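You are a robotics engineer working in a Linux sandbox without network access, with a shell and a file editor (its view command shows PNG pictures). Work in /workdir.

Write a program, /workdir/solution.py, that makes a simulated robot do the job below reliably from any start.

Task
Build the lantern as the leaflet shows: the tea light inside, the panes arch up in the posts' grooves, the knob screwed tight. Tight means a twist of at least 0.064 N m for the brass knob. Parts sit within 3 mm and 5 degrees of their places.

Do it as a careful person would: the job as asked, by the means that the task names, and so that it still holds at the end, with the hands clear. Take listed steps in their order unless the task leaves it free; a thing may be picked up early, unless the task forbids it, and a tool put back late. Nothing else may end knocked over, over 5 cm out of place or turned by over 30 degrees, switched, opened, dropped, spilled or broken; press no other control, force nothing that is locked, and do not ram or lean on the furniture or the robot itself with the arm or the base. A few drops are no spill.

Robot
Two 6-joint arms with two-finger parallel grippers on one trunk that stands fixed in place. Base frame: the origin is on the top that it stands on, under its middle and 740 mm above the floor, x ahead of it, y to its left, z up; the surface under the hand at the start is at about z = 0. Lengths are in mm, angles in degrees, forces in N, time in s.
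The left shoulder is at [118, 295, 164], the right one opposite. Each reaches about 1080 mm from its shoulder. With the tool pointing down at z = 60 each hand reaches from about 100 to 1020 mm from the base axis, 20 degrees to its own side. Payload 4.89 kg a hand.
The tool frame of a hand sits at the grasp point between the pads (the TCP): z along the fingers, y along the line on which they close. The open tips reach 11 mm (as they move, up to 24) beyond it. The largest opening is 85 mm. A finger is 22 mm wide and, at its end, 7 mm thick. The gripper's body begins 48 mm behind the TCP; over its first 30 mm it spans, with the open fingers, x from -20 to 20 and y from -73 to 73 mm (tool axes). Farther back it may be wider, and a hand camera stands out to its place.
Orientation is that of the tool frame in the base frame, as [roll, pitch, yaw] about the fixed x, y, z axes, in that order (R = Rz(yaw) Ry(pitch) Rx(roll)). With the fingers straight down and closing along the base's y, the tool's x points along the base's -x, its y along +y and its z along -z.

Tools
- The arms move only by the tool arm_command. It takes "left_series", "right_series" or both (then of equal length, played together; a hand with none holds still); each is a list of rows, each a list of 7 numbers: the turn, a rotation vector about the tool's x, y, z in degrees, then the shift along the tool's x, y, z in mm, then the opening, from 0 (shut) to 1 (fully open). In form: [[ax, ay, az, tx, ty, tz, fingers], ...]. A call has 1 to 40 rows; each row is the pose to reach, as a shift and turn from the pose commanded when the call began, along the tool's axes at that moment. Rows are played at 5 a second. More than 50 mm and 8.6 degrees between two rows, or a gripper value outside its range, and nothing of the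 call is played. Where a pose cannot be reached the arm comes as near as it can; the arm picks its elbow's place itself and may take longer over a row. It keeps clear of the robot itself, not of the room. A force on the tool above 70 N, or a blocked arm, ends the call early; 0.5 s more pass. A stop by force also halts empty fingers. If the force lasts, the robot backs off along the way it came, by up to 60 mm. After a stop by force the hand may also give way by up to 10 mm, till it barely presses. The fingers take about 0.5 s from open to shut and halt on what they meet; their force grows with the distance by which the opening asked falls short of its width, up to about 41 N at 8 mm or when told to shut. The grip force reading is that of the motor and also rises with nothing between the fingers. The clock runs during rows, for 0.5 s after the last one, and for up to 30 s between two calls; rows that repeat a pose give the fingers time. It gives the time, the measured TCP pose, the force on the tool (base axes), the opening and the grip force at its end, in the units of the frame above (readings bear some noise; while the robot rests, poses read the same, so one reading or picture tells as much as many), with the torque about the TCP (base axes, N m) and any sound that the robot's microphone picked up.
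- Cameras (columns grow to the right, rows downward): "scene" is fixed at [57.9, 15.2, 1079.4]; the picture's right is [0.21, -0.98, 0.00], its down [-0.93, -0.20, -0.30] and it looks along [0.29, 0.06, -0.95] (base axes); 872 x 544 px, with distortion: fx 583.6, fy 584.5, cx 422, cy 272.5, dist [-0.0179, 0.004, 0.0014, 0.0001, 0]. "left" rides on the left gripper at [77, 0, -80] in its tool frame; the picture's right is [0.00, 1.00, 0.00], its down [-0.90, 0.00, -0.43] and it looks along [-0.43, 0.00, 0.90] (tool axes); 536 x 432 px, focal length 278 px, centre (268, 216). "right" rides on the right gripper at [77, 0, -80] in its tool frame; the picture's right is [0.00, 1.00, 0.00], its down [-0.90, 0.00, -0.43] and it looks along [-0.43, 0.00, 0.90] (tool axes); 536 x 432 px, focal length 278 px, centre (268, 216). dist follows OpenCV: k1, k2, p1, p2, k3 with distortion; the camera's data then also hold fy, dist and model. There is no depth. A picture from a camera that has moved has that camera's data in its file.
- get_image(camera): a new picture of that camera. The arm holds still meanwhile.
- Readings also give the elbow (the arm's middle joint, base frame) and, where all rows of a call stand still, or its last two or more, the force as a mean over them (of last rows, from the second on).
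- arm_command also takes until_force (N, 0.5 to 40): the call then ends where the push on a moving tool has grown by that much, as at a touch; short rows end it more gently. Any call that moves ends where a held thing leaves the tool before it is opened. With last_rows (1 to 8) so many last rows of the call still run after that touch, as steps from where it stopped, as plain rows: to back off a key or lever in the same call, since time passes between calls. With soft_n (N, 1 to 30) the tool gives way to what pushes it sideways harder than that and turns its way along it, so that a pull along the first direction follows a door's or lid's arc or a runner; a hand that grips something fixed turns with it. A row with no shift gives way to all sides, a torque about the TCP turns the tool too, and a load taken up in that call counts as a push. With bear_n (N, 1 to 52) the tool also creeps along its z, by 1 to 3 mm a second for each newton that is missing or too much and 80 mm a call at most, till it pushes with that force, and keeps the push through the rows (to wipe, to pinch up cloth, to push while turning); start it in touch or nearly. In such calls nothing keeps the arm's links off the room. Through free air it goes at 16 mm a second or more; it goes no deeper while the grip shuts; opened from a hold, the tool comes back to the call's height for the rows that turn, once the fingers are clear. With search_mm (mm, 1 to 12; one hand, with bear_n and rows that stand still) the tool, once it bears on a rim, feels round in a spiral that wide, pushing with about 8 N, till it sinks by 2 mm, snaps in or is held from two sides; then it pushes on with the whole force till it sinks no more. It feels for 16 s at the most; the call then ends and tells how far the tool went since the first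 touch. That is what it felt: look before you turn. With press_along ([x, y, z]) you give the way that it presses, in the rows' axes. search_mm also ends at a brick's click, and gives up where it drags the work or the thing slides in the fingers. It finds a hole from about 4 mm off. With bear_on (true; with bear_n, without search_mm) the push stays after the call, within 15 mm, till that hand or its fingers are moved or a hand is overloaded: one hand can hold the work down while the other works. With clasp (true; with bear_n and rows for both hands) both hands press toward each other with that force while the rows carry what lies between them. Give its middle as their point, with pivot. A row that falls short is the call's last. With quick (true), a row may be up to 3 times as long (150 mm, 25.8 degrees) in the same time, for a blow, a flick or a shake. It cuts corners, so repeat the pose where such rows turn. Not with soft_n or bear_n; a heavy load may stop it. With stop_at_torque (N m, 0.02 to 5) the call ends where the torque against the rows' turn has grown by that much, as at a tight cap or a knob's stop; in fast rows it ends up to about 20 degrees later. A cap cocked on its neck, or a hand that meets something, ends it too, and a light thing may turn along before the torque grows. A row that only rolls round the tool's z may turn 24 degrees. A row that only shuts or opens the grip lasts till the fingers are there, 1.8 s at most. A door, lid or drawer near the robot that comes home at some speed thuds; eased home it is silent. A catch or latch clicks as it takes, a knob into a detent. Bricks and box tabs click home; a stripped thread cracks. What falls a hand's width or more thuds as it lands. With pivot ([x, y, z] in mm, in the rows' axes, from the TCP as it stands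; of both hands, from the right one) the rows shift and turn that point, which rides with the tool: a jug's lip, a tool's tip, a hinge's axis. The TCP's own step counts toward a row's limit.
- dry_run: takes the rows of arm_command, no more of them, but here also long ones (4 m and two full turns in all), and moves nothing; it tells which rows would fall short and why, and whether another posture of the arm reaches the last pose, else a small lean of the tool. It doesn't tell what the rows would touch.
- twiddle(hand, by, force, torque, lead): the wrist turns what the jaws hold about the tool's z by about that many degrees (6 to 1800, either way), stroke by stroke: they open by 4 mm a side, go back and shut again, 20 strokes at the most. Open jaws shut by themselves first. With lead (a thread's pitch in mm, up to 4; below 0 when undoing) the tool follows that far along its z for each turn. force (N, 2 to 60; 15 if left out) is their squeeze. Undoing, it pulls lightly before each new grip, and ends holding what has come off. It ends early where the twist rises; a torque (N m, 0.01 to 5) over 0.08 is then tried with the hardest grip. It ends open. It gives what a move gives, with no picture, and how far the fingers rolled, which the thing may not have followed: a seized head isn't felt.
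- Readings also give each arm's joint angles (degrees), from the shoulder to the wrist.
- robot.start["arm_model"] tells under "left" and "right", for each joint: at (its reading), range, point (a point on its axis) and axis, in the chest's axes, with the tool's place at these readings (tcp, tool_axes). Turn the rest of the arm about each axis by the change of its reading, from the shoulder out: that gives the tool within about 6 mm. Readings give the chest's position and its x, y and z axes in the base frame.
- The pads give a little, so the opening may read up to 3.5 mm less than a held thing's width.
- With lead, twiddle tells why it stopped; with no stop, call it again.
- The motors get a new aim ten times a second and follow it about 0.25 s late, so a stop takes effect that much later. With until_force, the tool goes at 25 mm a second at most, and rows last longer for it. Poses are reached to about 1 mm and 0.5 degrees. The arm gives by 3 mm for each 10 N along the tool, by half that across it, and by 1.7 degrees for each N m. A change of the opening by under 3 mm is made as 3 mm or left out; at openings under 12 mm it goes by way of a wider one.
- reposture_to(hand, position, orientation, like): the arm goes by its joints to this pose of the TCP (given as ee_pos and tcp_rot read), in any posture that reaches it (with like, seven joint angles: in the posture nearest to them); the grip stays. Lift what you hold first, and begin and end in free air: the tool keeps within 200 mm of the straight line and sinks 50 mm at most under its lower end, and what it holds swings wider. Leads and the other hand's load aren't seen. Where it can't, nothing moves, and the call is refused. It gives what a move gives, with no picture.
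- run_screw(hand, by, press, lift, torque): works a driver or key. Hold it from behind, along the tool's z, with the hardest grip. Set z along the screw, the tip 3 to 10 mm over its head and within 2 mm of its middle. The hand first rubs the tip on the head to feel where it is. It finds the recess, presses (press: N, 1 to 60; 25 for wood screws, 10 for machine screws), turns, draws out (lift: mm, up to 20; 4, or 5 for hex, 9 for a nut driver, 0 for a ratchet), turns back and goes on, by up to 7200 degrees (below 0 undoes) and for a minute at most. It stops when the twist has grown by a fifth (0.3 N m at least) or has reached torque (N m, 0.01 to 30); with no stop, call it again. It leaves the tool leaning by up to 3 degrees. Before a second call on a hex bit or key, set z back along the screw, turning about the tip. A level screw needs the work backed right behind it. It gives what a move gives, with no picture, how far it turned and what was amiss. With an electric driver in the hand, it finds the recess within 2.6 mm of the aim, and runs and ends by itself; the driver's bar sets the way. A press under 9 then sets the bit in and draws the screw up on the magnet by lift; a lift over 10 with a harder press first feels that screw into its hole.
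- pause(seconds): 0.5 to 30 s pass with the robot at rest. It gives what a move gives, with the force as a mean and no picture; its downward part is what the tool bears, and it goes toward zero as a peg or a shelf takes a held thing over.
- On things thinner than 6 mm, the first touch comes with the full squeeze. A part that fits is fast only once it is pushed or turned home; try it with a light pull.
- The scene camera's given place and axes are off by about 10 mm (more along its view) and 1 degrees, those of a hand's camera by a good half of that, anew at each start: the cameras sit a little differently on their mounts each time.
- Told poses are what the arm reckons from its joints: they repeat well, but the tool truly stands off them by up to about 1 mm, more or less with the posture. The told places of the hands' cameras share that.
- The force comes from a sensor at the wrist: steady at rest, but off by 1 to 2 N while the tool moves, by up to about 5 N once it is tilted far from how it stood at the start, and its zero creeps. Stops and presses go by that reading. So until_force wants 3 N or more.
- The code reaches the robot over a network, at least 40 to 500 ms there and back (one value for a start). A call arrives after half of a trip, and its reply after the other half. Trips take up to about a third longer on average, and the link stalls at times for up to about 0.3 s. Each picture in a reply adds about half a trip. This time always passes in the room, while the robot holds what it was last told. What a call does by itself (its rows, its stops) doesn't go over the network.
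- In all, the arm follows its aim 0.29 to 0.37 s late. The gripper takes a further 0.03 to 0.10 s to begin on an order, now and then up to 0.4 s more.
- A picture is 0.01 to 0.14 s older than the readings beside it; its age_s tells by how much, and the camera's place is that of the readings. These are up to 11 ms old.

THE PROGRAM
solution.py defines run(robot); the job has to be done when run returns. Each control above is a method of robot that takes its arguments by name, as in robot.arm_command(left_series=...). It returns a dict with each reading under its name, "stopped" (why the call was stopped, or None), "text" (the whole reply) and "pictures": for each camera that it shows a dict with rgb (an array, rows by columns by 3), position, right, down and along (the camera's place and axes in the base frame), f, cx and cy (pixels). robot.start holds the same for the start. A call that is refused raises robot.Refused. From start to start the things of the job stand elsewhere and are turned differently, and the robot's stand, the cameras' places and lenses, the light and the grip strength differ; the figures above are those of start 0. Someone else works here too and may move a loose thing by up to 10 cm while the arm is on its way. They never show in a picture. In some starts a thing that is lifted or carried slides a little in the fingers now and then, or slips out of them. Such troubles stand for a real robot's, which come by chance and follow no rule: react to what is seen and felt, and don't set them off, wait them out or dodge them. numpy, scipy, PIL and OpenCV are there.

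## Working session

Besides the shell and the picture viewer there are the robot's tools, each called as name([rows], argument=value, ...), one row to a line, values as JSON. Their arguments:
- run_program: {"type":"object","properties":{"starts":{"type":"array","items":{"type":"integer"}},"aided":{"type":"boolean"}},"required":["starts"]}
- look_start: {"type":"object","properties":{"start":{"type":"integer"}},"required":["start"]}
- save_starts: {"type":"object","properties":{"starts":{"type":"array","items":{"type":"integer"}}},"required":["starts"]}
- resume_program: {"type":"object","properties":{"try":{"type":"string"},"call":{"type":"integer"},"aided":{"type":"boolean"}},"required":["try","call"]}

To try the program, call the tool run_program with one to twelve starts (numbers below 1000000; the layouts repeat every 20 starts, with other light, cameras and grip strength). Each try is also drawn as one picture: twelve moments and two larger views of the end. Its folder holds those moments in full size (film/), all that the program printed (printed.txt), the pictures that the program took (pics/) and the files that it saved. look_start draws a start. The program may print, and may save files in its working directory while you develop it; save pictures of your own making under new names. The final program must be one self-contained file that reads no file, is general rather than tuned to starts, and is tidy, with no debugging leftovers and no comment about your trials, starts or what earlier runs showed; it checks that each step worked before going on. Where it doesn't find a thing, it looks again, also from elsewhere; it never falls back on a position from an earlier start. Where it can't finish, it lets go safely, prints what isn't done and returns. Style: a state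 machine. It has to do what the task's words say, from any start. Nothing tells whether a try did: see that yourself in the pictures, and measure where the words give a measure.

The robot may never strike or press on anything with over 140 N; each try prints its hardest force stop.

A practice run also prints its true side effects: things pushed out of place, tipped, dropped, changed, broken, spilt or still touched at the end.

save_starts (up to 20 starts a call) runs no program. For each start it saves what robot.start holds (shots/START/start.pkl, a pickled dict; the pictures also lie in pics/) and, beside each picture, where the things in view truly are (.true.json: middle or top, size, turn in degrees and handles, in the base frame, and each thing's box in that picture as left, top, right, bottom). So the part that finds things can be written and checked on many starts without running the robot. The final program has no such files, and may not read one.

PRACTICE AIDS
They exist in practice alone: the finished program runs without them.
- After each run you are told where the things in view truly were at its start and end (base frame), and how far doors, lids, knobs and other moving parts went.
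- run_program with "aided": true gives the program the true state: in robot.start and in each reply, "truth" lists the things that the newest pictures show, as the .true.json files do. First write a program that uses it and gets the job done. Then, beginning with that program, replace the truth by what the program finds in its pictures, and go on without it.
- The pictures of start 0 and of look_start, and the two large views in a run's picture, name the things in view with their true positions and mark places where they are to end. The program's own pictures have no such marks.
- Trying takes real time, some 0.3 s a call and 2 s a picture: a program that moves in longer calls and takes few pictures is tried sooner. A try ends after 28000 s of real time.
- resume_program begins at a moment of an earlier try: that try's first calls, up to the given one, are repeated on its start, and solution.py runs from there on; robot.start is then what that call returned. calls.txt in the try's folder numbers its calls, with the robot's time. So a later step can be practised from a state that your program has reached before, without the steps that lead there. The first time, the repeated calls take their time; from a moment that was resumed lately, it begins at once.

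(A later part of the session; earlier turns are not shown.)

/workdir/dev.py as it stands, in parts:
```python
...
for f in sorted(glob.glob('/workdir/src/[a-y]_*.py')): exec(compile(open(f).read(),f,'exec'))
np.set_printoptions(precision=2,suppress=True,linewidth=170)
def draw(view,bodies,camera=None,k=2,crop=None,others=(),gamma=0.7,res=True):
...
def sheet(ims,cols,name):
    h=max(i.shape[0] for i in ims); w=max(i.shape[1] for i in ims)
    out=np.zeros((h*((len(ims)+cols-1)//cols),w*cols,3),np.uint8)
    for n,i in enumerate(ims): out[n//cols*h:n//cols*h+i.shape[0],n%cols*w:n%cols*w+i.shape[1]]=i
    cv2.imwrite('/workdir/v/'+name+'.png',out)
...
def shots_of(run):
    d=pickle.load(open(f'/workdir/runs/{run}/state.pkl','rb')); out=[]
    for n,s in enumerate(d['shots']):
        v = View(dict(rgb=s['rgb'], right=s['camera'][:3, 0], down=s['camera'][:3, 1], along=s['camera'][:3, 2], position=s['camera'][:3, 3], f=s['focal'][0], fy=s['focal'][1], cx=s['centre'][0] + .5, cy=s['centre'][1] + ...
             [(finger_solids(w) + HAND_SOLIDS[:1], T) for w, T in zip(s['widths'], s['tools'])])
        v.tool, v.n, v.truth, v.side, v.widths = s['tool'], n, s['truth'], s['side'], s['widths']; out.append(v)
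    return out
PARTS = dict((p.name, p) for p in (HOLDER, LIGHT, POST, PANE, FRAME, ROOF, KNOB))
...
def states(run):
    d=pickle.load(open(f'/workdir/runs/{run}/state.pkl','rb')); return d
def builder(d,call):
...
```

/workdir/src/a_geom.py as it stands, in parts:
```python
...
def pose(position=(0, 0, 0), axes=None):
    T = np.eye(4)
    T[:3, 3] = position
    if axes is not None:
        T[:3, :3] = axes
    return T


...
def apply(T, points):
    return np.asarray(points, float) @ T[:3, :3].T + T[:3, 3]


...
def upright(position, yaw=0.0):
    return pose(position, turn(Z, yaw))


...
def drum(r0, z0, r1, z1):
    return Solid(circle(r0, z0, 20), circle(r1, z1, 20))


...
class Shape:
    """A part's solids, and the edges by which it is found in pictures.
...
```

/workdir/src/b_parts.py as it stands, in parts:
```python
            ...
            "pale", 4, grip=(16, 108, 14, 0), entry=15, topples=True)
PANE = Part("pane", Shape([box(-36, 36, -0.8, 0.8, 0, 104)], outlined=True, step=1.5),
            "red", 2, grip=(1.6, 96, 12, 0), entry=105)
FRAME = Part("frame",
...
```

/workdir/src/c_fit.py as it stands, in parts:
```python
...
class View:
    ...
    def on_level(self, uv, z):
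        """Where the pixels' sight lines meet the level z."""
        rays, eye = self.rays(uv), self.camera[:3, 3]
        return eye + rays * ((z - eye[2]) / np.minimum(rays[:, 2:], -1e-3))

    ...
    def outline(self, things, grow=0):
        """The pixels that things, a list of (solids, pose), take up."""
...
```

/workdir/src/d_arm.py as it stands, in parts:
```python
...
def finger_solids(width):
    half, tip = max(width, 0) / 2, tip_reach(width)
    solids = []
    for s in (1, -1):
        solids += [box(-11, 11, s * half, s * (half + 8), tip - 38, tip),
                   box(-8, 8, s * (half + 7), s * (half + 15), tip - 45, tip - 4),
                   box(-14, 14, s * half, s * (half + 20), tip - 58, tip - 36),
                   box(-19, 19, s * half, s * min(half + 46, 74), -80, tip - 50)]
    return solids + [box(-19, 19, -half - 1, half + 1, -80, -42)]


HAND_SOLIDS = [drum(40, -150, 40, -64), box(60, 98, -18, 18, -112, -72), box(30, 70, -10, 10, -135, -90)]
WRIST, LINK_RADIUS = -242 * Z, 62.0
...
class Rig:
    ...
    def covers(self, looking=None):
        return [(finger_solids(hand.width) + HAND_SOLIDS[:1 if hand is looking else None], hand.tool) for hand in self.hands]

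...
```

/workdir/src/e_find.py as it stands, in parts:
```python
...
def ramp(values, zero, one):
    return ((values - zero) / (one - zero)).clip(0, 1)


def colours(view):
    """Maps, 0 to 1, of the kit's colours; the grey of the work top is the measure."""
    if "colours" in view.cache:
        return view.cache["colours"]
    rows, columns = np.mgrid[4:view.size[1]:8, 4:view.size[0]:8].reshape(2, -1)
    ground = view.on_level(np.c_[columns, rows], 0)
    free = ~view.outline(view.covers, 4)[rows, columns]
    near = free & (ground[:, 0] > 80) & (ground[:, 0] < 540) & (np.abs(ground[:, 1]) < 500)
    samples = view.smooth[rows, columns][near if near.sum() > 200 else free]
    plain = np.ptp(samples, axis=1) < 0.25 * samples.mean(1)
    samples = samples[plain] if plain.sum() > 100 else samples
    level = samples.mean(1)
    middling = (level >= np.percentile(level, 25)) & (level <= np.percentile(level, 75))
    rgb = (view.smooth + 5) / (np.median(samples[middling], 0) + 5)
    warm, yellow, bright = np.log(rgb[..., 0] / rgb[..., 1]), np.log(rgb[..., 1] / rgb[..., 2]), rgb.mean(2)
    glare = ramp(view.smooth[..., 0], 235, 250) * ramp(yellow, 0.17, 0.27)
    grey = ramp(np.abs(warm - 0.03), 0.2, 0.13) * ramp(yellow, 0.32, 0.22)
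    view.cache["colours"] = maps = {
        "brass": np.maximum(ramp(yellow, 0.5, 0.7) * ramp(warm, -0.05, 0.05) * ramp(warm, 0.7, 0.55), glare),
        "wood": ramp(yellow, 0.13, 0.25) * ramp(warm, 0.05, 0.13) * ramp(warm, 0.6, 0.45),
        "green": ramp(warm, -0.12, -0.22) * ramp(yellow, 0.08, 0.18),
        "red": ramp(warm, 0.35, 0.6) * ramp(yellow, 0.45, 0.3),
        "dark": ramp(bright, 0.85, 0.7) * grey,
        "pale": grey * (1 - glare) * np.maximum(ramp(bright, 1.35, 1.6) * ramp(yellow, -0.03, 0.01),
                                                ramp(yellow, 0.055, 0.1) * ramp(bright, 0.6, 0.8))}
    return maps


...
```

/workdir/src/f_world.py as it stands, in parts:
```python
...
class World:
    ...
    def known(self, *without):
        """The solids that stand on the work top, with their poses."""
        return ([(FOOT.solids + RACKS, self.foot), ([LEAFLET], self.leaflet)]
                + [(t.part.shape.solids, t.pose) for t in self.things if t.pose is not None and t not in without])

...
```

View /workdir/start0/pics/000_scene.png

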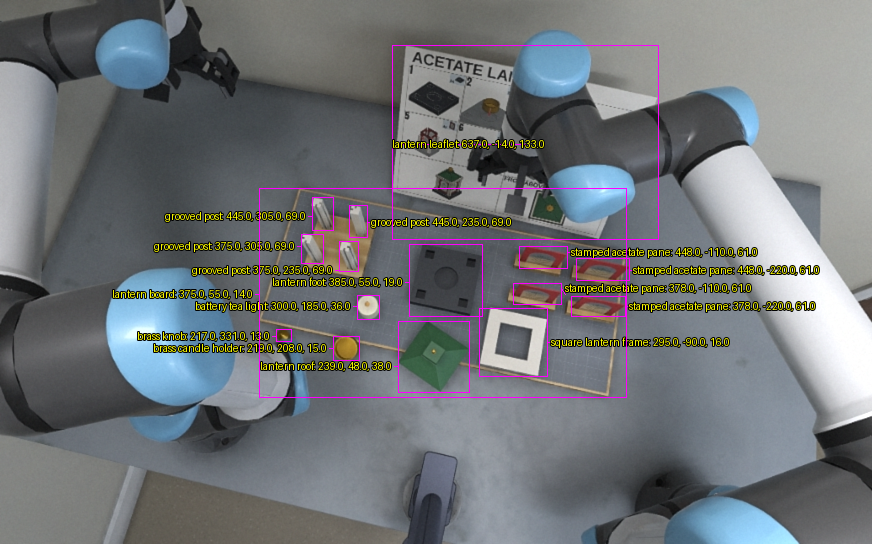

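```bash
cd /workdir && ls runs/013_start12 | head -30; grep -v "^$" runs/013_start12/printed.txt | cut -c1-170 | sed -n 1,140p
```

```text
calls.txt
f022_check_hold_1.jpg
f022_check_hold_2.jpg
f023_check_hold_4.jpg
f023_check_hold_5.jpg
f023_seat_in_3.jpg
f024_check_hold_7.jpg
f024_check_hold_8.jpg
f024_seat_in_6.jpg
f025_seat_in_9.jpg
f025_verify_10.jpg
f031_check_hold_11.jpg
f031_check_hold_12.jpg
f032_check_hold_15.jpg
f032_check_hold_16.jpg
f032_seat_in_13.jpg
f032_seat_in_14.jpg
f033_check_hold_19.jpg
f033_check_hold_20.jpg
f033_seat_in_17.jpg
f033_seat_in_18.jpg
f034_seat_in_21.jpg
f034_seat_in_22.jpg
f034_verify_23.jpg
f037_check_hold_24.jpg
f037_check_hold_25.jpg
f038_check_hold_27.jpg
f038_check_hold_28.jpg
f038_seat_in_26.jpg
f039_check_hold_30.jpg
[survey] call 0 t=0  
     fit calibrate pic 8 [-0.19 -4.36  0.12  0.   -0.    0.18] sup 0.97/2133 sd [0.18 0.18 0.55 0.   0.   0.16]
     mount [-3.38  2.35  9.29  0.28  0.4   0.38] [0.35 0.37 0.52 0.07 0.08 0.15]
     fit calibrate pic 15 [-0.85 -0.47  0.09  0.   -0.   -0.3 ] sup 0.97/2313 sd [0.18 0.18 0.56 0.   0.   0.16]
     mount [-9.98  2.3  -2.62  0.41  0.76  0.12] [0.38 0.41 0.52 0.06 0.08 0.15]
   cpu 23.5
[choose] call 49 t=65  right
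[find] call 49 t=65 candle holder right
[search] call 49 t=65 candle holder right
   at [204.73 317.2   19.07] lean 0.1 yaw 0.3 [([204.0, 316.0, 19.0], 0, -151.0)]
[find] call 58 t=88 candle holder left
   at [204.37 316.75  19.03] lean 0.1 yaw -0.3 [([204.0, 316.0, 19.0], 0, -151.0)]
[approach] call 64 t=95 candle holder left
   dry: left hand would fall short: row 1, 2 (row 1: the arm would meet the robot's body; short by 25.0 mm and 1.0 degrees; no clear posture reaches the last 
   dry: left hand would fall short: row 3, 4 (row 3: the arm would meet the robot's body; short by 22.0 mm and 0.0 degrees; no clear posture reaches the last 
   dry: left hand would fall short: row 3, 4 (row 3: the arm would meet the robot's body; short by 23.0 mm and 0.0 degrees; no clear posture reaches the last 
   dry: left hand would fall short: row 5, 6 (row 5: the arm would meet the robot's body; short by 23.0 mm and 0.0 degrees; no clear posture reaches the last 
   dry: left hand would fall short: row 5, 6 (row 5: the arm would meet the robot's body; short by 23.0 mm and 0.0 degrees; no clear posture reaches the last 
   dry: left hand would fall short: row 2 (row 2: the arm would meet the robot's body; short by 9.0 mm and 0.0 degrees; no clear posture reaches the last pose
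   dry: left hand would fall short: row 4 (row 4: the arm would meet the robot's body; short by 9.0 mm and 0.0 degrees; no clear posture reaches the last pose
   dry: left hand would fall short: row 4 (row 4: the arm would meet the robot's body; short by 9.0 mm and 0.0 degrees; no clear posture reaches the last pose
   dry: left hand would fall short: row 6 (row 6: the arm would meet the robot's body; short by 9.0 mm and 0.0 degrees; no clear posture reaches the last pose
   dry: left hand would fall short: row 6 (row 6: the arm would meet the robot's body; short by 9.0 mm and 0.0 degrees; no clear posture reaches the last pose
[grasp] call 76 t=102 candle holder left
[carry] call 80 t=109 candle holder left
     true-held [-0.3  -0.26  0.65] tilt 0 vs 0.1 w 44.1
     fit check_hold pic 22 [ 0.08  0.18  0.17 -0.07 -0.47 -0.02] sup 0.76/197 sd [0.08 0.05 0.11 0.23 0.22 0.29]
     fit check_hold pic 22 [ 0.06  0.19  0.21 -0.06 -0.52 -0.01] sup 0.76/196 sd [0.08 0.05 0.11 0.23 0.23 0.29]
[insert] call 83 t=114 candle holder left
     true-held [ 0.69 -0.45  0.39] tilt 0 vs 0.2 w 44.1
     fit seat_in pic 23 [-0.36 -0.48 -0.19  0.01  0.01  0.01] sup 0.98/245 sd [0.04 0.04 0.07 0.08 0.07 0.03]
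     fit check_hold pic 23 [ 0.17 -0.03 -0.31 -0.04 -0.38 -0.01] sup 0.74/194 sd [0.09 0.05 0.13 0.21 0.24 0.29]
     fit check_hold pic 23 [ 0.16 -0.04 -0.3  -0.05 -0.41 -0.01] sup 0.73/194 sd [0.09 0.05 0.14 0.21 0.25 0.29]
     true-held [ 0.95 -0.91  0.43] tilt 1 vs 0.3 w 44.1
     fit seat_in pic 24 [-0.   -0.33 -0.06 -0.02 -0.02  0.01] sup 0.94/232 sd [0.03 0.04 0.06 0.08 0.06 0.03]
     fit check_hold pic 24 [ 0.1  -0.01 -0.16  0.03  0.08  0.01] sup 0.73/195 sd [0.08 0.05 0.12 0.21 0.23 0.29]
     fit check_hold pic 24 [ 0.12 -0.01 -0.19  0.05  0.09  0.02] sup 0.72/196 sd [0.09 0.05 0.13 0.2  0.24 0.29]
insert candle holder (0, 0) above 0.68 [ 0.2 -0.5  1. ]
[release] call 88 t=121 candle holder left
   at [335.78  54.99  32.62] lean 0.2 yaw 0.2 [([335.0, 55.0, 32.0], 0, -151.0)]
[verify] call 90 t=124 candle holder left
     fit seat_in pic 25 [ 0.1  -0.28  0.05  0.01  0.01  0.01] sup 0.84/303 sd [0.04 0.04 0.08 0.08 0.08 0.04]
     fit verify pic 25 [-0.23 -0.38  1.66  0.03 -0.15 -0.  ] sup 0.78/129 sd [0.28 0.26 0.31 0.83 0.83 1.5 ]
seated candle holder [-0.23 -0.38  1.66  0.03 -0.15 -0.  ] 0.7829457364341085
[choose] call 91 t=124 candle holder left
[find] call 91 t=124 tea light left
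[search] call 91 t=124 tea light left
   cpu 5.5
   at [169.66 218.4   31.79] lean 20.0 yaw 0.1 [([168.0, 219.0, 31.0], 21, -44.0)]
[find] call 97 t=129 tea light left
   cpu 3.6
   at [168.64 219.23  31.28] lean 20.1 yaw 2.6 [([168.0, 219.0, 31.0], 21, -44.0)]
[approach] call 104 t=149 tea light left
[grasp] call 106 t=154 tea light left
[carry] call 110 t=161 tea light left
     true-held [-0.91  0.36 -0.58] tilt 22 vs 20.1 w 37.6
     fit check_hold pic 31 [-0.12 -0.06  0.1   0.04 -0.27 -0.01] sup 0.35/84 sd [0.28 0.12 0.23 0.24 0.61 0.3 ]
     fit check_hold pic 31 [-2.59  0.03  1.53 -0.    2.58 -0.  ] sup 0.57/86 sd [0.14 0.13 0.2  0.26 0.25 0.3 ]
[insert] call 114 t=169 tea light left
     true-held [ 1.88 -0.65 -1.24] tilt 1 vs 0.1 w 37.2
     fit seat_in pic 32 [-0.01 -0.44  0.11 -0.1  -0.   -0.09] sup 0.96/293 sd [0.03 0.04 0.07 0.07 0.06 0.04]
     fit seat_in pic 32 [-0.18 -0.35  0.1   0.07  0.03  0.  ] sup 0.83/99 sd [0.24 0.17 0.28 0.32 0.34 0.8 ]
     fit check_hold pic 32 [-0.54 -0.03  0.58 -0.1   1.09  0.04] sup 0.60/86 sd [0.15 0.1  0.21 0.22 0.28 0.29]
     fit check_hold pic 32 [-0.66  0.01  0.67 -0.05  1.33  0.02] sup 0.58/86 sd [0.16 0.1  0.22 0.23 0.34 0.29]
     true-held [ 1.92 -0.46 -1.84] tilt 2 vs 0.2 w 37.2
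     fit seat_in pic 33 [-0.34 -0.16 -0.03 -0.12  0.01 -0.12] sup 0.96/282 sd [0.04 0.03 0.06 0.07 0.06 0.04]
     fit seat_in pic 33 [-0.23 -0.31  0.32  0.08 -0.06  0.  ] sup 0.83/88 sd [0.24 0.15 0.28 0.31 0.35 0.8 ]
     fit check_hold pic 33 [-0.06 -0.01 -0.08 -0.02  0.29  0.01] sup 0.57/86 sd [0.16 0.11 0.22 0.24 0.34 0.29]
     fit check_hold pic 33 [ 2.14 -0.11 -4.35  0.16 -1.4  -0.04] sup 0.65/82 sd [0.17 0.1  0.18 0.22 0.39 0.29]
insert tea light (0, 0) above 3.12 [0.5 0.2 0.8]
[release] call 119 t=176 tea light left
   at [335.48  55.28  54.59] lean 0.2 yaw 0.2 [([336.0, 54.0, 52.0], 0, 137.0)]
[verify] call 121 t=180 tea light left
     fit seat_in pic 34 [-0.44 -0.21 -0.41 -0.04  0.03 -0.12] sup 0.96/355 sd [0.05 0.04 0.09 0.07 0.06 0.04]
     fit seat_in pic 34 [ 0.05 -0.46  0.22  0.05  0.03  0.  ] sup 0.61/141 sd [0.26 0.18 0.31 0.33 0.35 0.8 ]
     fit verify pic 34 [-0.19  0.24  1.09 -0.12 -0.44  0.01] sup 0.80/79 sd [0.42 0.27 0.31 0.46 0.5  1.5 ]
seated tea light [-0.19  0.24  1.09 -0.12 -0.44  0.01] 0.7974683544303798
[choose] call 122 t=180 tea light left
[find] call 122 t=180 post left
   at [395.25 235.83  69.  ] lean 0.0 yaw 0.2 [([395.0, 235.0, 69.0], 0, 180.0)]
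[find_in_rack] call 122 t=180 post left
     fit in_rack pic 35 [ 1.52 -1.53 -0.66 -0.39 -0.37  0.62] sup 0.93/265 sd [0.42 0.24 0.33 0.13 0.23 0.26]
   at [396.77 234.31  68.34] lean 0.0 yaw 0.8 [([395.0, 235.0, 69.0], 0, 180.0)]
[approach] call 125 t=183 post left
[grasp] call 127 t=186 post left
     fit in_rack pic 36 [-1.79  0.84  0.54 -0.13  0.19 -0.79] sup 0.92/472 sd [0.2  0.08 0.16 0.05 0.12 0.21]
[carry] call 131 t=193 post left
     true-held [ 0.06 -0.51  0.18] tilt 0 vs 0.1 w 16.0
     fit check_hold pic 37 [-0.29 -0.15 -0.04  0.15 -0.07  0.05] sup 0.98/155 sd [0.26 0.05 0.28 0.06 0.12 0.26]
     fit check_hold pic 37 [-2.29 -0.12  2.52  0.11  3.31 -0.14] sup 0.85/157 sd [0.36 0.07 0.43 0.08 0.15 0.27]
[insert] call 135 t=201 post left
     true-held [-0.7   0.46  0.12] tilt 0 vs 0.1 w 16.0
     fit seat_in pic 38 [-0.56  0.06 -0.78  0.01 -0.05 -0.07] sup 0.86/255 sd [0.1  0.11 0.25 0.1  0.09 0.07]
     fit check_hold pic 38 [ 0.38  0.01 -0.34 -0.1  -0.16  0.03] sup 0.92/155 sd [0.32 0.06 0.32 0.05 0.15 0.27]
     fit check_hold pic 38 [ 0.4   0.01 -1.01 -0.09 -0.06  0.  ] sup 0.95/155 sd [0.34 0.06 0.42 0.06 0.14 0.27]
     true-held [-0.85  0.17  0.25] tilt 0 vs 0.3 w 16.0
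     fit seat_in pic 39 [-0.51 -0.17 -0.62  0.02 -0.07 -0.05] sup 0.91/250 sd [0.09 0.1  0.22 0.1  0.08 0.06]
     fit check_hold pic 39 [-0.1   0.07 -0.57  0.11  0.26  0.06] sup 0.95/156 sd [0.25 0.06 0.3  0.06 0.12 0.27]
     fit check_hold pic 39 [ 0.06  0.06 -0.78  0.11  0.19  0.07] sup 0.95/155 sd [0.29 0.06 0.35 0.06 0.13 0.27]
insert post (0, 0) above 15.58 [0.4 0.4 0.5]
insert post (0, 0.6) above 16.17 [0.2 0.  0.6]
insert post (0, -0.6) above 15.27 [ 0.5 -0.1 -0.1]
     true-held [-0.46  0.2   0.32] tilt 0 vs 0.1 w 16.0
     fit seat_in pic 40 [-0.46  0.02 -0.78  0.02 -0.07  0.05] sup 0.87/251 sd [0.09 0.1  0.21 0.1  0.08 0.06]
     fit check_hold pic 40 [ 0.16  0.02 -0.31  0.01 -0.03  0.04] sup 0.93/156 sd [0.26 0.07 0.32 0.06 0.12 0.28]
     fit check_hold pic 40 [ 0.3   0.01 -0.5   0.   -0.08  0.05] sup 0.94/155 sd [0.3  0.07 0.38 0.06 0.13 0.28]
insert post (0, 0) above 16.64 [0.4 0.  0.3]
insert post (0.8, 0) above 1.94 [0.1 0.1 0.8]
[release] call 153 t=224 post left
   at [376.1   95.88  75.23] lean 0.0 yaw -179.8 [([375.0, 95.0, 74.0], 0, 0.0)]
[verify] call 155 t=228 post left
     fit seat_in pic 41 [-0.36  0.24 -0.39 -0.02 -0.03 -0.03] sup 0.84/322 sd [0.08 0.08 0.19 0.09 0.09 0.06]
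     fit verify pic 41 [-1.35 -0.17  1.31 -0.28  0.34  0.35] sup 0.95/194 sd [0.57 0.13 0.52 0.07 0.36 0.34]
seated post [-1.35 -0.17  1.31 -0.28  0.34  0.35] 0.9536082474226805
[choose] call 156 t=228 post left
[find] call 156 t=228 post left
   at [395.03 305.83  69.  ] lean 0.0 yaw 0.2 [([395.0, 305.0, 69.0], 0, 0.0)]
[find_in_rack] call 156 t=228 post left
     fit in_rack pic 42 [-0.54 -0.67 -0.16  0.03  0.09  0.19] sup 0.85/268 sd [0.65 0.35 0.38 0.17 0.3  0.42]
   at [394.49 305.16  68.84] lean 0.0 yaw -179.6 [([395.0, 305.0, 69.0], 0, 0.0)]
[approach] call 159 t=231 post left
[grasp] call 161 t=234 post left
     fit in_rack pic 43 [-0.86 -0.38 -0.25 -0.09 -0.   -0.15] sup 0.86/465 sd [0.12 0.14 0.2  0.1  0.07 0.36]
[carry] call 165 t=241 post left
     true-held [-0.54 -1.   -0.91] tilt 0 vs 0.0 w 16.0
     fit check_hold pic 44 [-1.12  0.17  0.63  0.51  0.49 -0.11] sup 0.84/159 sd [0.27 0.07 0.31 0.07 0.11 0.26]
     fit check_hold pic 44 [-1.53  0.19  1.11  0.5   0.63 -0.14] sup 0.87/159 sd [0.29 0.07 0.34 0.07 0.12 0.26]
[insert] call 168 t=247 post left
     true-held [ 1.78 -0.66 -1.35] tilt 0 vs 0.2 w 16.0
     fit seat_in pic 45 [ 0.36 -0.44 -0.44  0.01 -0.07 -0.03] sup 0.96/257 sd [0.09 0.09 0.24 0.1  0.08 0.06]
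     fit check_hold pic 45 [ 1.12 -0.11 -1.61 -0.04 -0.25 -0.03] sup 0.96/156 sd [0.26 0.05 0.31 0.05 0.12 0.27]
     fit check_hold pic 45 [ 1.83 -0.14 -2.43 -0.05 -0.52 -0.04] sup 0.96/155 sd [0.29 0.05 0.33 0.05 0.13 0.26]
     true-held [1.07 0.01 0.17] tilt 0 vs 0.4 w 16.0
     fit seat_in pic 46 [ 0.37 -0.38 -0.58  0.02 -0.05 -0.08] sup 0.93/253 sd [0.09 0.1  0.23 0.09 0.08 0.06]
     fit check_hold pic 46 [ 0.67 -0.02 -0.92 -0.03 -0.2  -0.06] sup 0.91/156 sd [0.28 0.06 0.36 0.05 0.12 0.26]
     fit check_hold pic 46 [ 1.28 -0.04 -1.18 -0.03 -0.51 -0.06] sup 0.90/157 sd [0.35 0.06 0.4  0.05 0.16 0.27]
insert post (0, 0) above 16.0 [-0.2 -0.1  0.7]
insert post (0, 0.6) above 16.4 [-0.2 -0.2  0.2]
insert post (0, -0.6) above 15.8 [ 0.1 -0.1  0.1]
     true-held [-0.04  0.3   1.1 ] tilt 1 vs 0.3 w 16.0
```

```bash
cd /workdir && for r in runs/012_* runs/013_*; do echo -n "$r: "; awk '/^insert /{n++; p=$2} /^\[release\]|^\[screw\]|^trouble/{ if(n) printf "%s:%d%s ", substr(p,1,2), n, ($1=="trouble:"?"!":""); n=0}' $r/printed.txt; echo; done; grep -h "^insert post" runs/01[23]_*/printed.txt | awk '{for(i=1;i<=NF;i++) if($i=="above" && $(i+1)<10) print $3,$4,$(i+1)}' | awk '{print $1,$2}' | sort | uniq -c; grep -l search_mm *.py; cat t8.py | head -40
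```

```text
runs/012_start3: ca:1 te:1 po:2 po:1 po:1 po:1 pa:1 pa:1 pa:1 pa:1 fr:1 ro:1 kn:1 
runs/012_start4: ca:1 te:1 po:1 po:4 po:1 po:1 pa:1 pa:1 pa:1 pa:2 fr:1 ro:1 kn:1 
runs/012_start7: ca:1 te:1 po:2 po:2 po:3 po:3 pa:1 pa:1 pa:1 pa:1 fr:1 ro:1 kn:1 
runs/013_start0: ca:6 te:1 po:1 po:5 po:1 po:4 pa:1 pa:3 pa:1 pa:4 fr:12! fr:12! fr:12! fr:12! fr:12! fr:12! 
runs/013_start1: ca:2 te:1 po:1 po:2 po:1 po:4 pa:1 pa:1 pa:1 pa:1 
runs/013_start10: ca:1 te:1 po:2 po:1 po:1 po:1 pa:1 pa:1 pa:1 pa:1 fr:1 ro:1 kn:1 
runs/013_start11: ca:1 te:1 po:1 po:1 po:1 po:2 pa:1 pa:1 pa:1 pa:1 fr:12! fr:12! fr:12! fr:12! fr:12! fr:12! 
runs/013_start12: ca:1 te:1 po:5 po:5 po:1 po:2 pa:1 pa:1 pa:1 pa:1 fr:1 ro:1 kn:1 
runs/013_start13: ca:2 te:1 po:5 po:1 po:4 po:5 pa:1 pa:1 pa:1 pa:1 fr:1 
runs/013_start5: 
runs/013_start6: ca:1 te:1 po:2 po:1 po:1 po:1 pa:1 pa:3 pa:1 pa:1 
runs/013_start8: ca:1 te:1 po:1 po:1 po:4 po:1 pa:1 pa:1 pa:1 pa:1 fr:1 ro:1 
runs/013_start9: ca:1 te:1 po:1 po:1 po:1 po:1 pa:1 pa:1 pa:1 pa:1 fr:1 ro:1 kn:1 
      2 (0, -0.6)
     33 (0, 0)
      8 (0, 0.6)
      5 (0.8, 0)
from dev import *
ims=[]
for s in (0,2,5,8):
    views,st,nom=load(f'runs/006_start{s}/shots.pkl')
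    sv=[v for v in views if v.tag=='survey']
    t=time.time(); F,m=find_foot(sv); t1=time.time()-t
    print(s,'foot',F[:3,3]-tr(st,'foot')[0]['centre'],heading(F),m,round(t1,1))
    foot=calib(views,st,nom,False)['left']
    Lf=find_leaflet(sv[:2],foot); print('  leaf',apply(Lf,(96,0,0))-tr(st,'leaflet')[0]['centre'],heading(Lf)-90-tr(st,'leaflet')[0]['yaw'])
    known=[(FOOT.solids+RACKS,foot),([LEAFLET],Lf)]+[(POST.hull,foot@shift(x,y,-20)) for x,y in POST_STANDS]+[(PANE.hull,foot@shift(x,y,-20)@spin(Z,90)) for x,y in PANE_STANDS]
    for n,part in (('frame',FRAME),('roof',ROOF),('holder',HOLDER),('light',LIGHT),('knob',KNOB)):
        T_=tr(st,n)[0]; c=np.array(T_['centre']); hh=part.shape.corners[:,2].max()/2
        sg=[sightings(v,part,known,foot) for v in sv]
        print('  ',n,'tilt',T_['tilt'],[[int(np.linalg.norm((p-c)[:2])) for p in x] for x in sg],end=' ')
        for v,x in zip(sv[:2],sg):
            for p in x:
                T,sure=recognise([v],part,p,known,foot)
                if T is not None: print(f'[{np.linalg.norm(apply(T,hh*Z)-c):.0f} {sure:.2f}]',end='')
        vs=[v for v in views if v.tag==n]
        if vs:
            p=min(sightings(vs[0],part,known,foot),key=lambda p:np.linalg.norm(p-c))
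            t=time.time();T,sure=recognise(vs,part,p,known,foot)
            print('\n       ->',apply(T,hh*Z)-c,'lean %.1f yaw %.1f sure %.2f t %.1f'%(lean(T),wrap(heading(T)-T_['yaw'],90) if part.turns else 0,sure,time.time()-t),end='')
        print()
for s in range(0):
    d=pickle.load(open(f'shots/{s}/start.pkl','rb')); v=View(d['pictures']['scene'])
    T=json.load(open(f'shots/{s}/pics/000_scene.true.json'))['things']
    F,m=find_foot([v]); print(s,(F[:2,3]-[t for t in T if 'foot' in t['name']][0]['centre'][:2]),heading(F).round(),round(m,2),end=' | ')
```

```bash
cd /workdir && cp -r src src_v1 && python3 - <<'EOF'
import re
def sub(path, old, new):
    s=open(path).read(); assert s.count(old)==1, (path, old[:60], s.count(old)); open(path,'w').write(s.replace(old,new))
sub('src/b_parts.py', '''Shape([box(-36, 36, -0.8, 0.8, 0, 104)], outlined=True, step=1.5),
            "red", 2, grip=(1.6, 96, 12, 0)''', '''Shape([box(-36, 36, -1, 1, 0, 104)], outlined=True, step=1.5),
            "red", 2, grip=(2, 96, 12, 0)''')
sub('src/d_arm.py', '''box(-19, 19, s * half, s * min(half + 46, 74), -80, tip - 50)]
    return solids + [box(-19, 19, -half - 1, half + 1, -80, -42)]


HAND_SOLIDS = [drum(40, -150, 40, -64), box(60, 98, -18, 18, -112, -72), box(30, 70, -10, 10, -135, -90)]''',
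'''box(-19, 19, s * half, s * min(half + 46, 74), -88, tip - 50)]
    return solids + [box(-19, 19, -half - 1, half + 1, -88, -42)]


HAND_SOLIDS = [drum(40, -200, 40, -80), box(-56, -34, -18, 18, -122, -83),
               box(60, 98, -18, 18, -112, -72), box(30, 70, -10, 10, -135, -90)]''')
sub('src/d_arm.py', '''        return [(finger_solids(hand.width) + HAND_SOLIDS[:1 if hand is looking else None], hand.tool) for hand in self.hands]''',
'''        return [(finger_solids(hand.width) + ([] if hand is looking else HAND_SOLIDS), hand.tool) for hand in self.hands]''')
sub('src/e_find.py', '''    view.cache["colours"] = maps = {''', '''    cream = ramp(cv2.GaussianBlur(warm + yellow, (0, 0), 1.0), 0.035, 0.08) * ramp(bright, 0.35, 0.5)
    view.cache["colours"] = maps = {''')
sub('src/e_find.py', '''np.maximum(ramp(bright, 1.35, 1.6) * ramp(yellow, -0.03, 0.01),
                                                ramp(yellow, 0.055, 0.1) * ramp(bright, 0.6, 0.8))}''', '''np.maximum(ramp(bright, 1.35, 1.6) * ramp(yellow, -0.03, 0.01), cream)}''')
EOF
cat > t18.py <<'EOF'
from dev import *
ims=[]
for run,ns in (('013_start5',(0,1,18)),('013_start8',(0,1,20)),('013_start12',(0,1,28)),('013_start0',(0,1,25))):
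    try: d=states(run)
    except Exception as e: print(run,e); continue
    V=shots_of(run)
    for n in ns:
        v=V[min(n,len(V)-1)]
        m=colours(v)['pale']
        ims+= [cv2.resize(v.rgb[:,:,::-1],None,fx=.6,fy=.6), cv2.resize(np.dstack([(m*255).astype(np.uint8)]*3),None,fx=.6,fy=.6)]
sheet(ims,6,'a')
EOF
python3 t18.py
```

```text
(no output)
```

View /workdir/v/a.png

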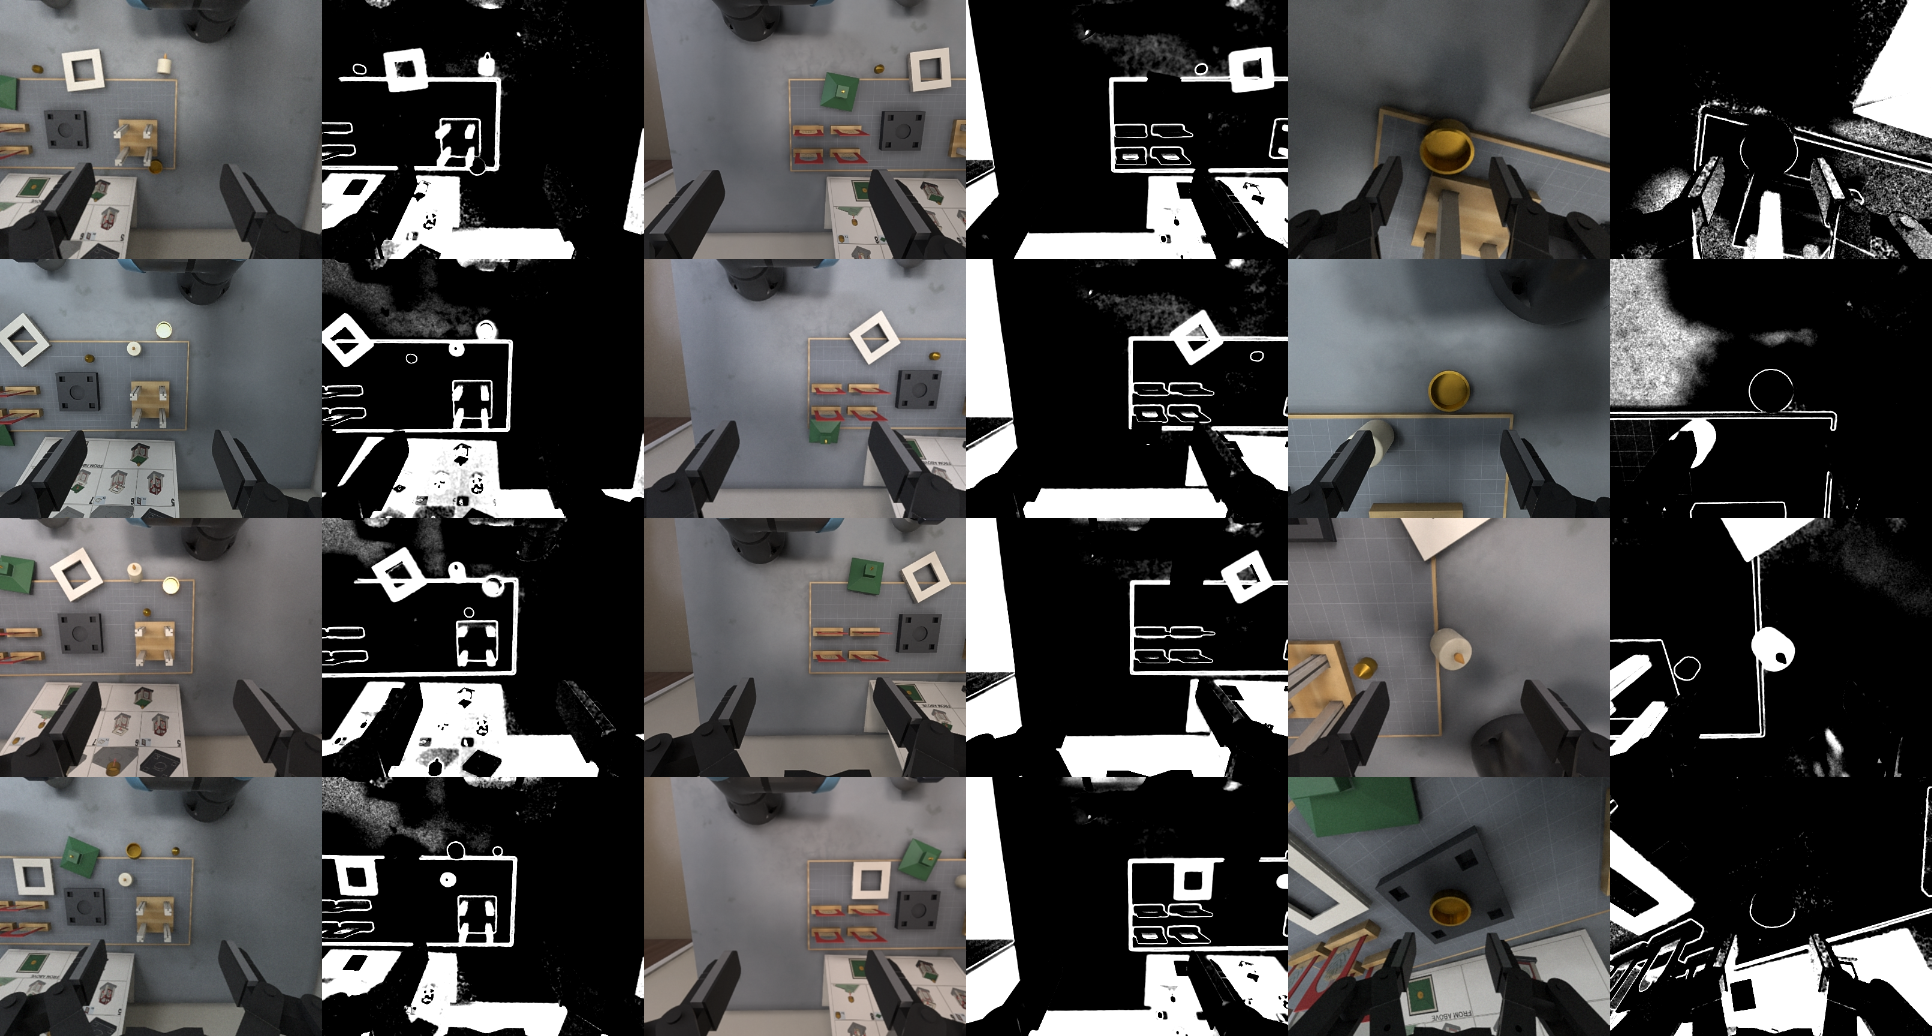

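```bash
cd /workdir && cat > t19.py <<'EOF'
from dev import *
import os
src=open('src/e_find.py').read()
def raw(view):
    rows, columns = np.mgrid[4:view.size[1]:8, 4:view.size[0]:8].reshape(2, -1)
    ground = view.on_level(np.c_[columns, rows], 0)
    free = ~view.outline(view.covers, 4)[rows, columns]
    near = free & (ground[:, 0] > 80) & (ground[:, 0] < 540) & (np.abs(ground[:, 1]) < 500)
    samples = view.smooth[rows, columns][near if near.sum() > 200 else free]
    plain = np.ptp(samples, axis=1) < 0.25 * samples.mean(1)
    samples = samples[plain] if plain.sum() > 100 else samples
    level = samples.mean(1)
    middling = (level >= np.percentile(level, 25)) & (level <= np.percentile(level, 75))
    rgb = (view.smooth + 5) / (np.median(samples[middling], 0) + 5)
    return cv2.GaussianBlur(np.log(rgb[...,0]/rgb[...,2]),(0,0),1.0), rgb.mean(2)
R={k:[] for k in ('frame','light','table','mat')}
for run in ['013_start%d'%s for s in (0,5,8,9,10,11,12,13)]+['012_start3','012_start4','012_start7']:
    d=states(run); V=shots_of(run)[:140:3]
    b=builder(d,sorted(d['saved'])[1]); foot=b.world.foot
    for v in V:
        if not v.truth or v.n<16 and v.n>1: continue
        tint,br=raw(v)
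        cov=v.outline(v.covers,5)
        allm=np.zeros_like(cov)
        for t in v.truth:
            for k,p in PARTS.items():
                if k in t['name']:
                    hh=p.shape.corners[:,2].max()/2
                    allm|=v.outline([([drum(p.size*.55,-p.size*.4,p.size*.55,p.size*.55)],pose(t['centre']))],3)
        for k,p in (('frame',FRAME),('light',LIGHT)):
            for t in v.truth:
                if k in t['name'] and t['tilt']<2 and t['centre'][2]<45:
                    hh=p.shape.corners[:,2].max()/2
                    m=v.outline([(p.hull,upright(np.array(t['centre'])-hh*Z,t['yaw']))],-3)&~cov&~v.outline(b.world.known(*b.world.things[:5]),3)
                    if m.sum()>200: R[k].append((*np.percentile(tint[m],(15,50)),*np.percentile(br[m],(15,50))))
        rows,cols=np.mgrid[0:v.size[1],0:v.size[0]].reshape(2,-1)
        g=v.on_level(np.c_[cols,rows],0); l=apply(inv(foot),g)
        fr=(~cov&~allm&~v.outline(b.world.known(*b.world.things[:5]),4)).ravel()
        m=fr&(g[:,0]>120)&(l[:,0]<130)&(np.abs(l[:,1])<450)&((l[:,0]<-165)|(np.abs(l[:,1])>345))
        if m.sum()>2000: R['table'].append((*np.percentile(tint.ravel()[m],(50,95)),*np.percentile(br.ravel()[m],(50,95))))
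        m=fr&(l[:,0]>-135)&(l[:,0]<115)&(np.abs(l[:,1])<315)
        if m.sum()>2000: R['mat'].append((*np.percentile(tint.ravel()[m],(50,95)),*np.percentile(br.ravel()[m],(50,95))))
for k,r in R.items():
    print(k,len(r)); print(np.percentile(r,(0,3,10,50,90,97,100),axis=0).T.round(3))
EOF
sed -i 's/np.set_printoptions(precision=2/np.set_printoptions(precision=3/' dev.py; python3 t19.py; sed -i 's/np.set_printoptions(precision=3/np.set_printoptions(precision=2/' dev.py
```

```text
frame 111
[[-0.026  0.022  0.08   0.117  0.137  0.142  0.155]
 [ 0.037  0.073  0.097  0.13   0.157  0.219  0.673]
 [ 0.303  0.424  0.537  0.995  1.933  2.051  2.32 ]
 [ 0.551  0.848  1.212  1.936  2.243  2.421  2.616]]
light 25
[[0.03  0.053 0.077 0.175 0.217 0.232 0.236]
 [0.172 0.177 0.194 0.214 0.25  0.266 0.298]
 [0.57  0.62  0.66  0.908 1.207 1.448 1.737]
 [0.786 0.858 0.962 1.298 1.839 1.98  2.21 ]]
table 194
[[-0.044 -0.033 -0.023  0.001  0.017  0.022  0.03 ]
 [-0.033 -0.013 -0.005  0.017  0.033  0.04   0.054]
 [ 0.616  0.833  0.899  1.152  1.376  1.441  1.936]
 [ 0.759  0.976  1.122  1.346  1.505  1.703  2.054]]
mat 297
[[-0.07  -0.049 -0.037 -0.018 -0.002  0.009  0.021]
 [-0.06  -0.03  -0.023 -0.003  0.017  0.034  0.072]
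 [ 0.45   0.749  0.863  1.023  1.161  1.229  1.545]
 [ 0.629  1.007  1.06   1.15   1.304  1.433  1.637]]
```

```bash
cd /workdir && python3 - <<'EOF'
def sub(path, old, new):
    s=open(path).read(); assert s.count(old)==1, (path, old[:60], s.count(old)); open(path,'w').write(s.replace(old,new))
sub('src/e_find.py', '''    cream = ramp(cv2.GaussianBlur(warm + yellow, (0, 0), 1.0), 0.035, 0.08) * ramp(bright, 0.35, 0.5)
''', '''    tint = cv2.erode(cv2.GaussianBlur(warm + yellow, (0, 0), 1.0), np.ones((3, 3)))
    cream = ramp(tint, 0.045, 0.085) * ramp(bright, 0.35, 0.5) * cv2.erode(grey, np.ones((3, 3)))
''')
EOF
python3 t18.py
```

```text
(no output)
```

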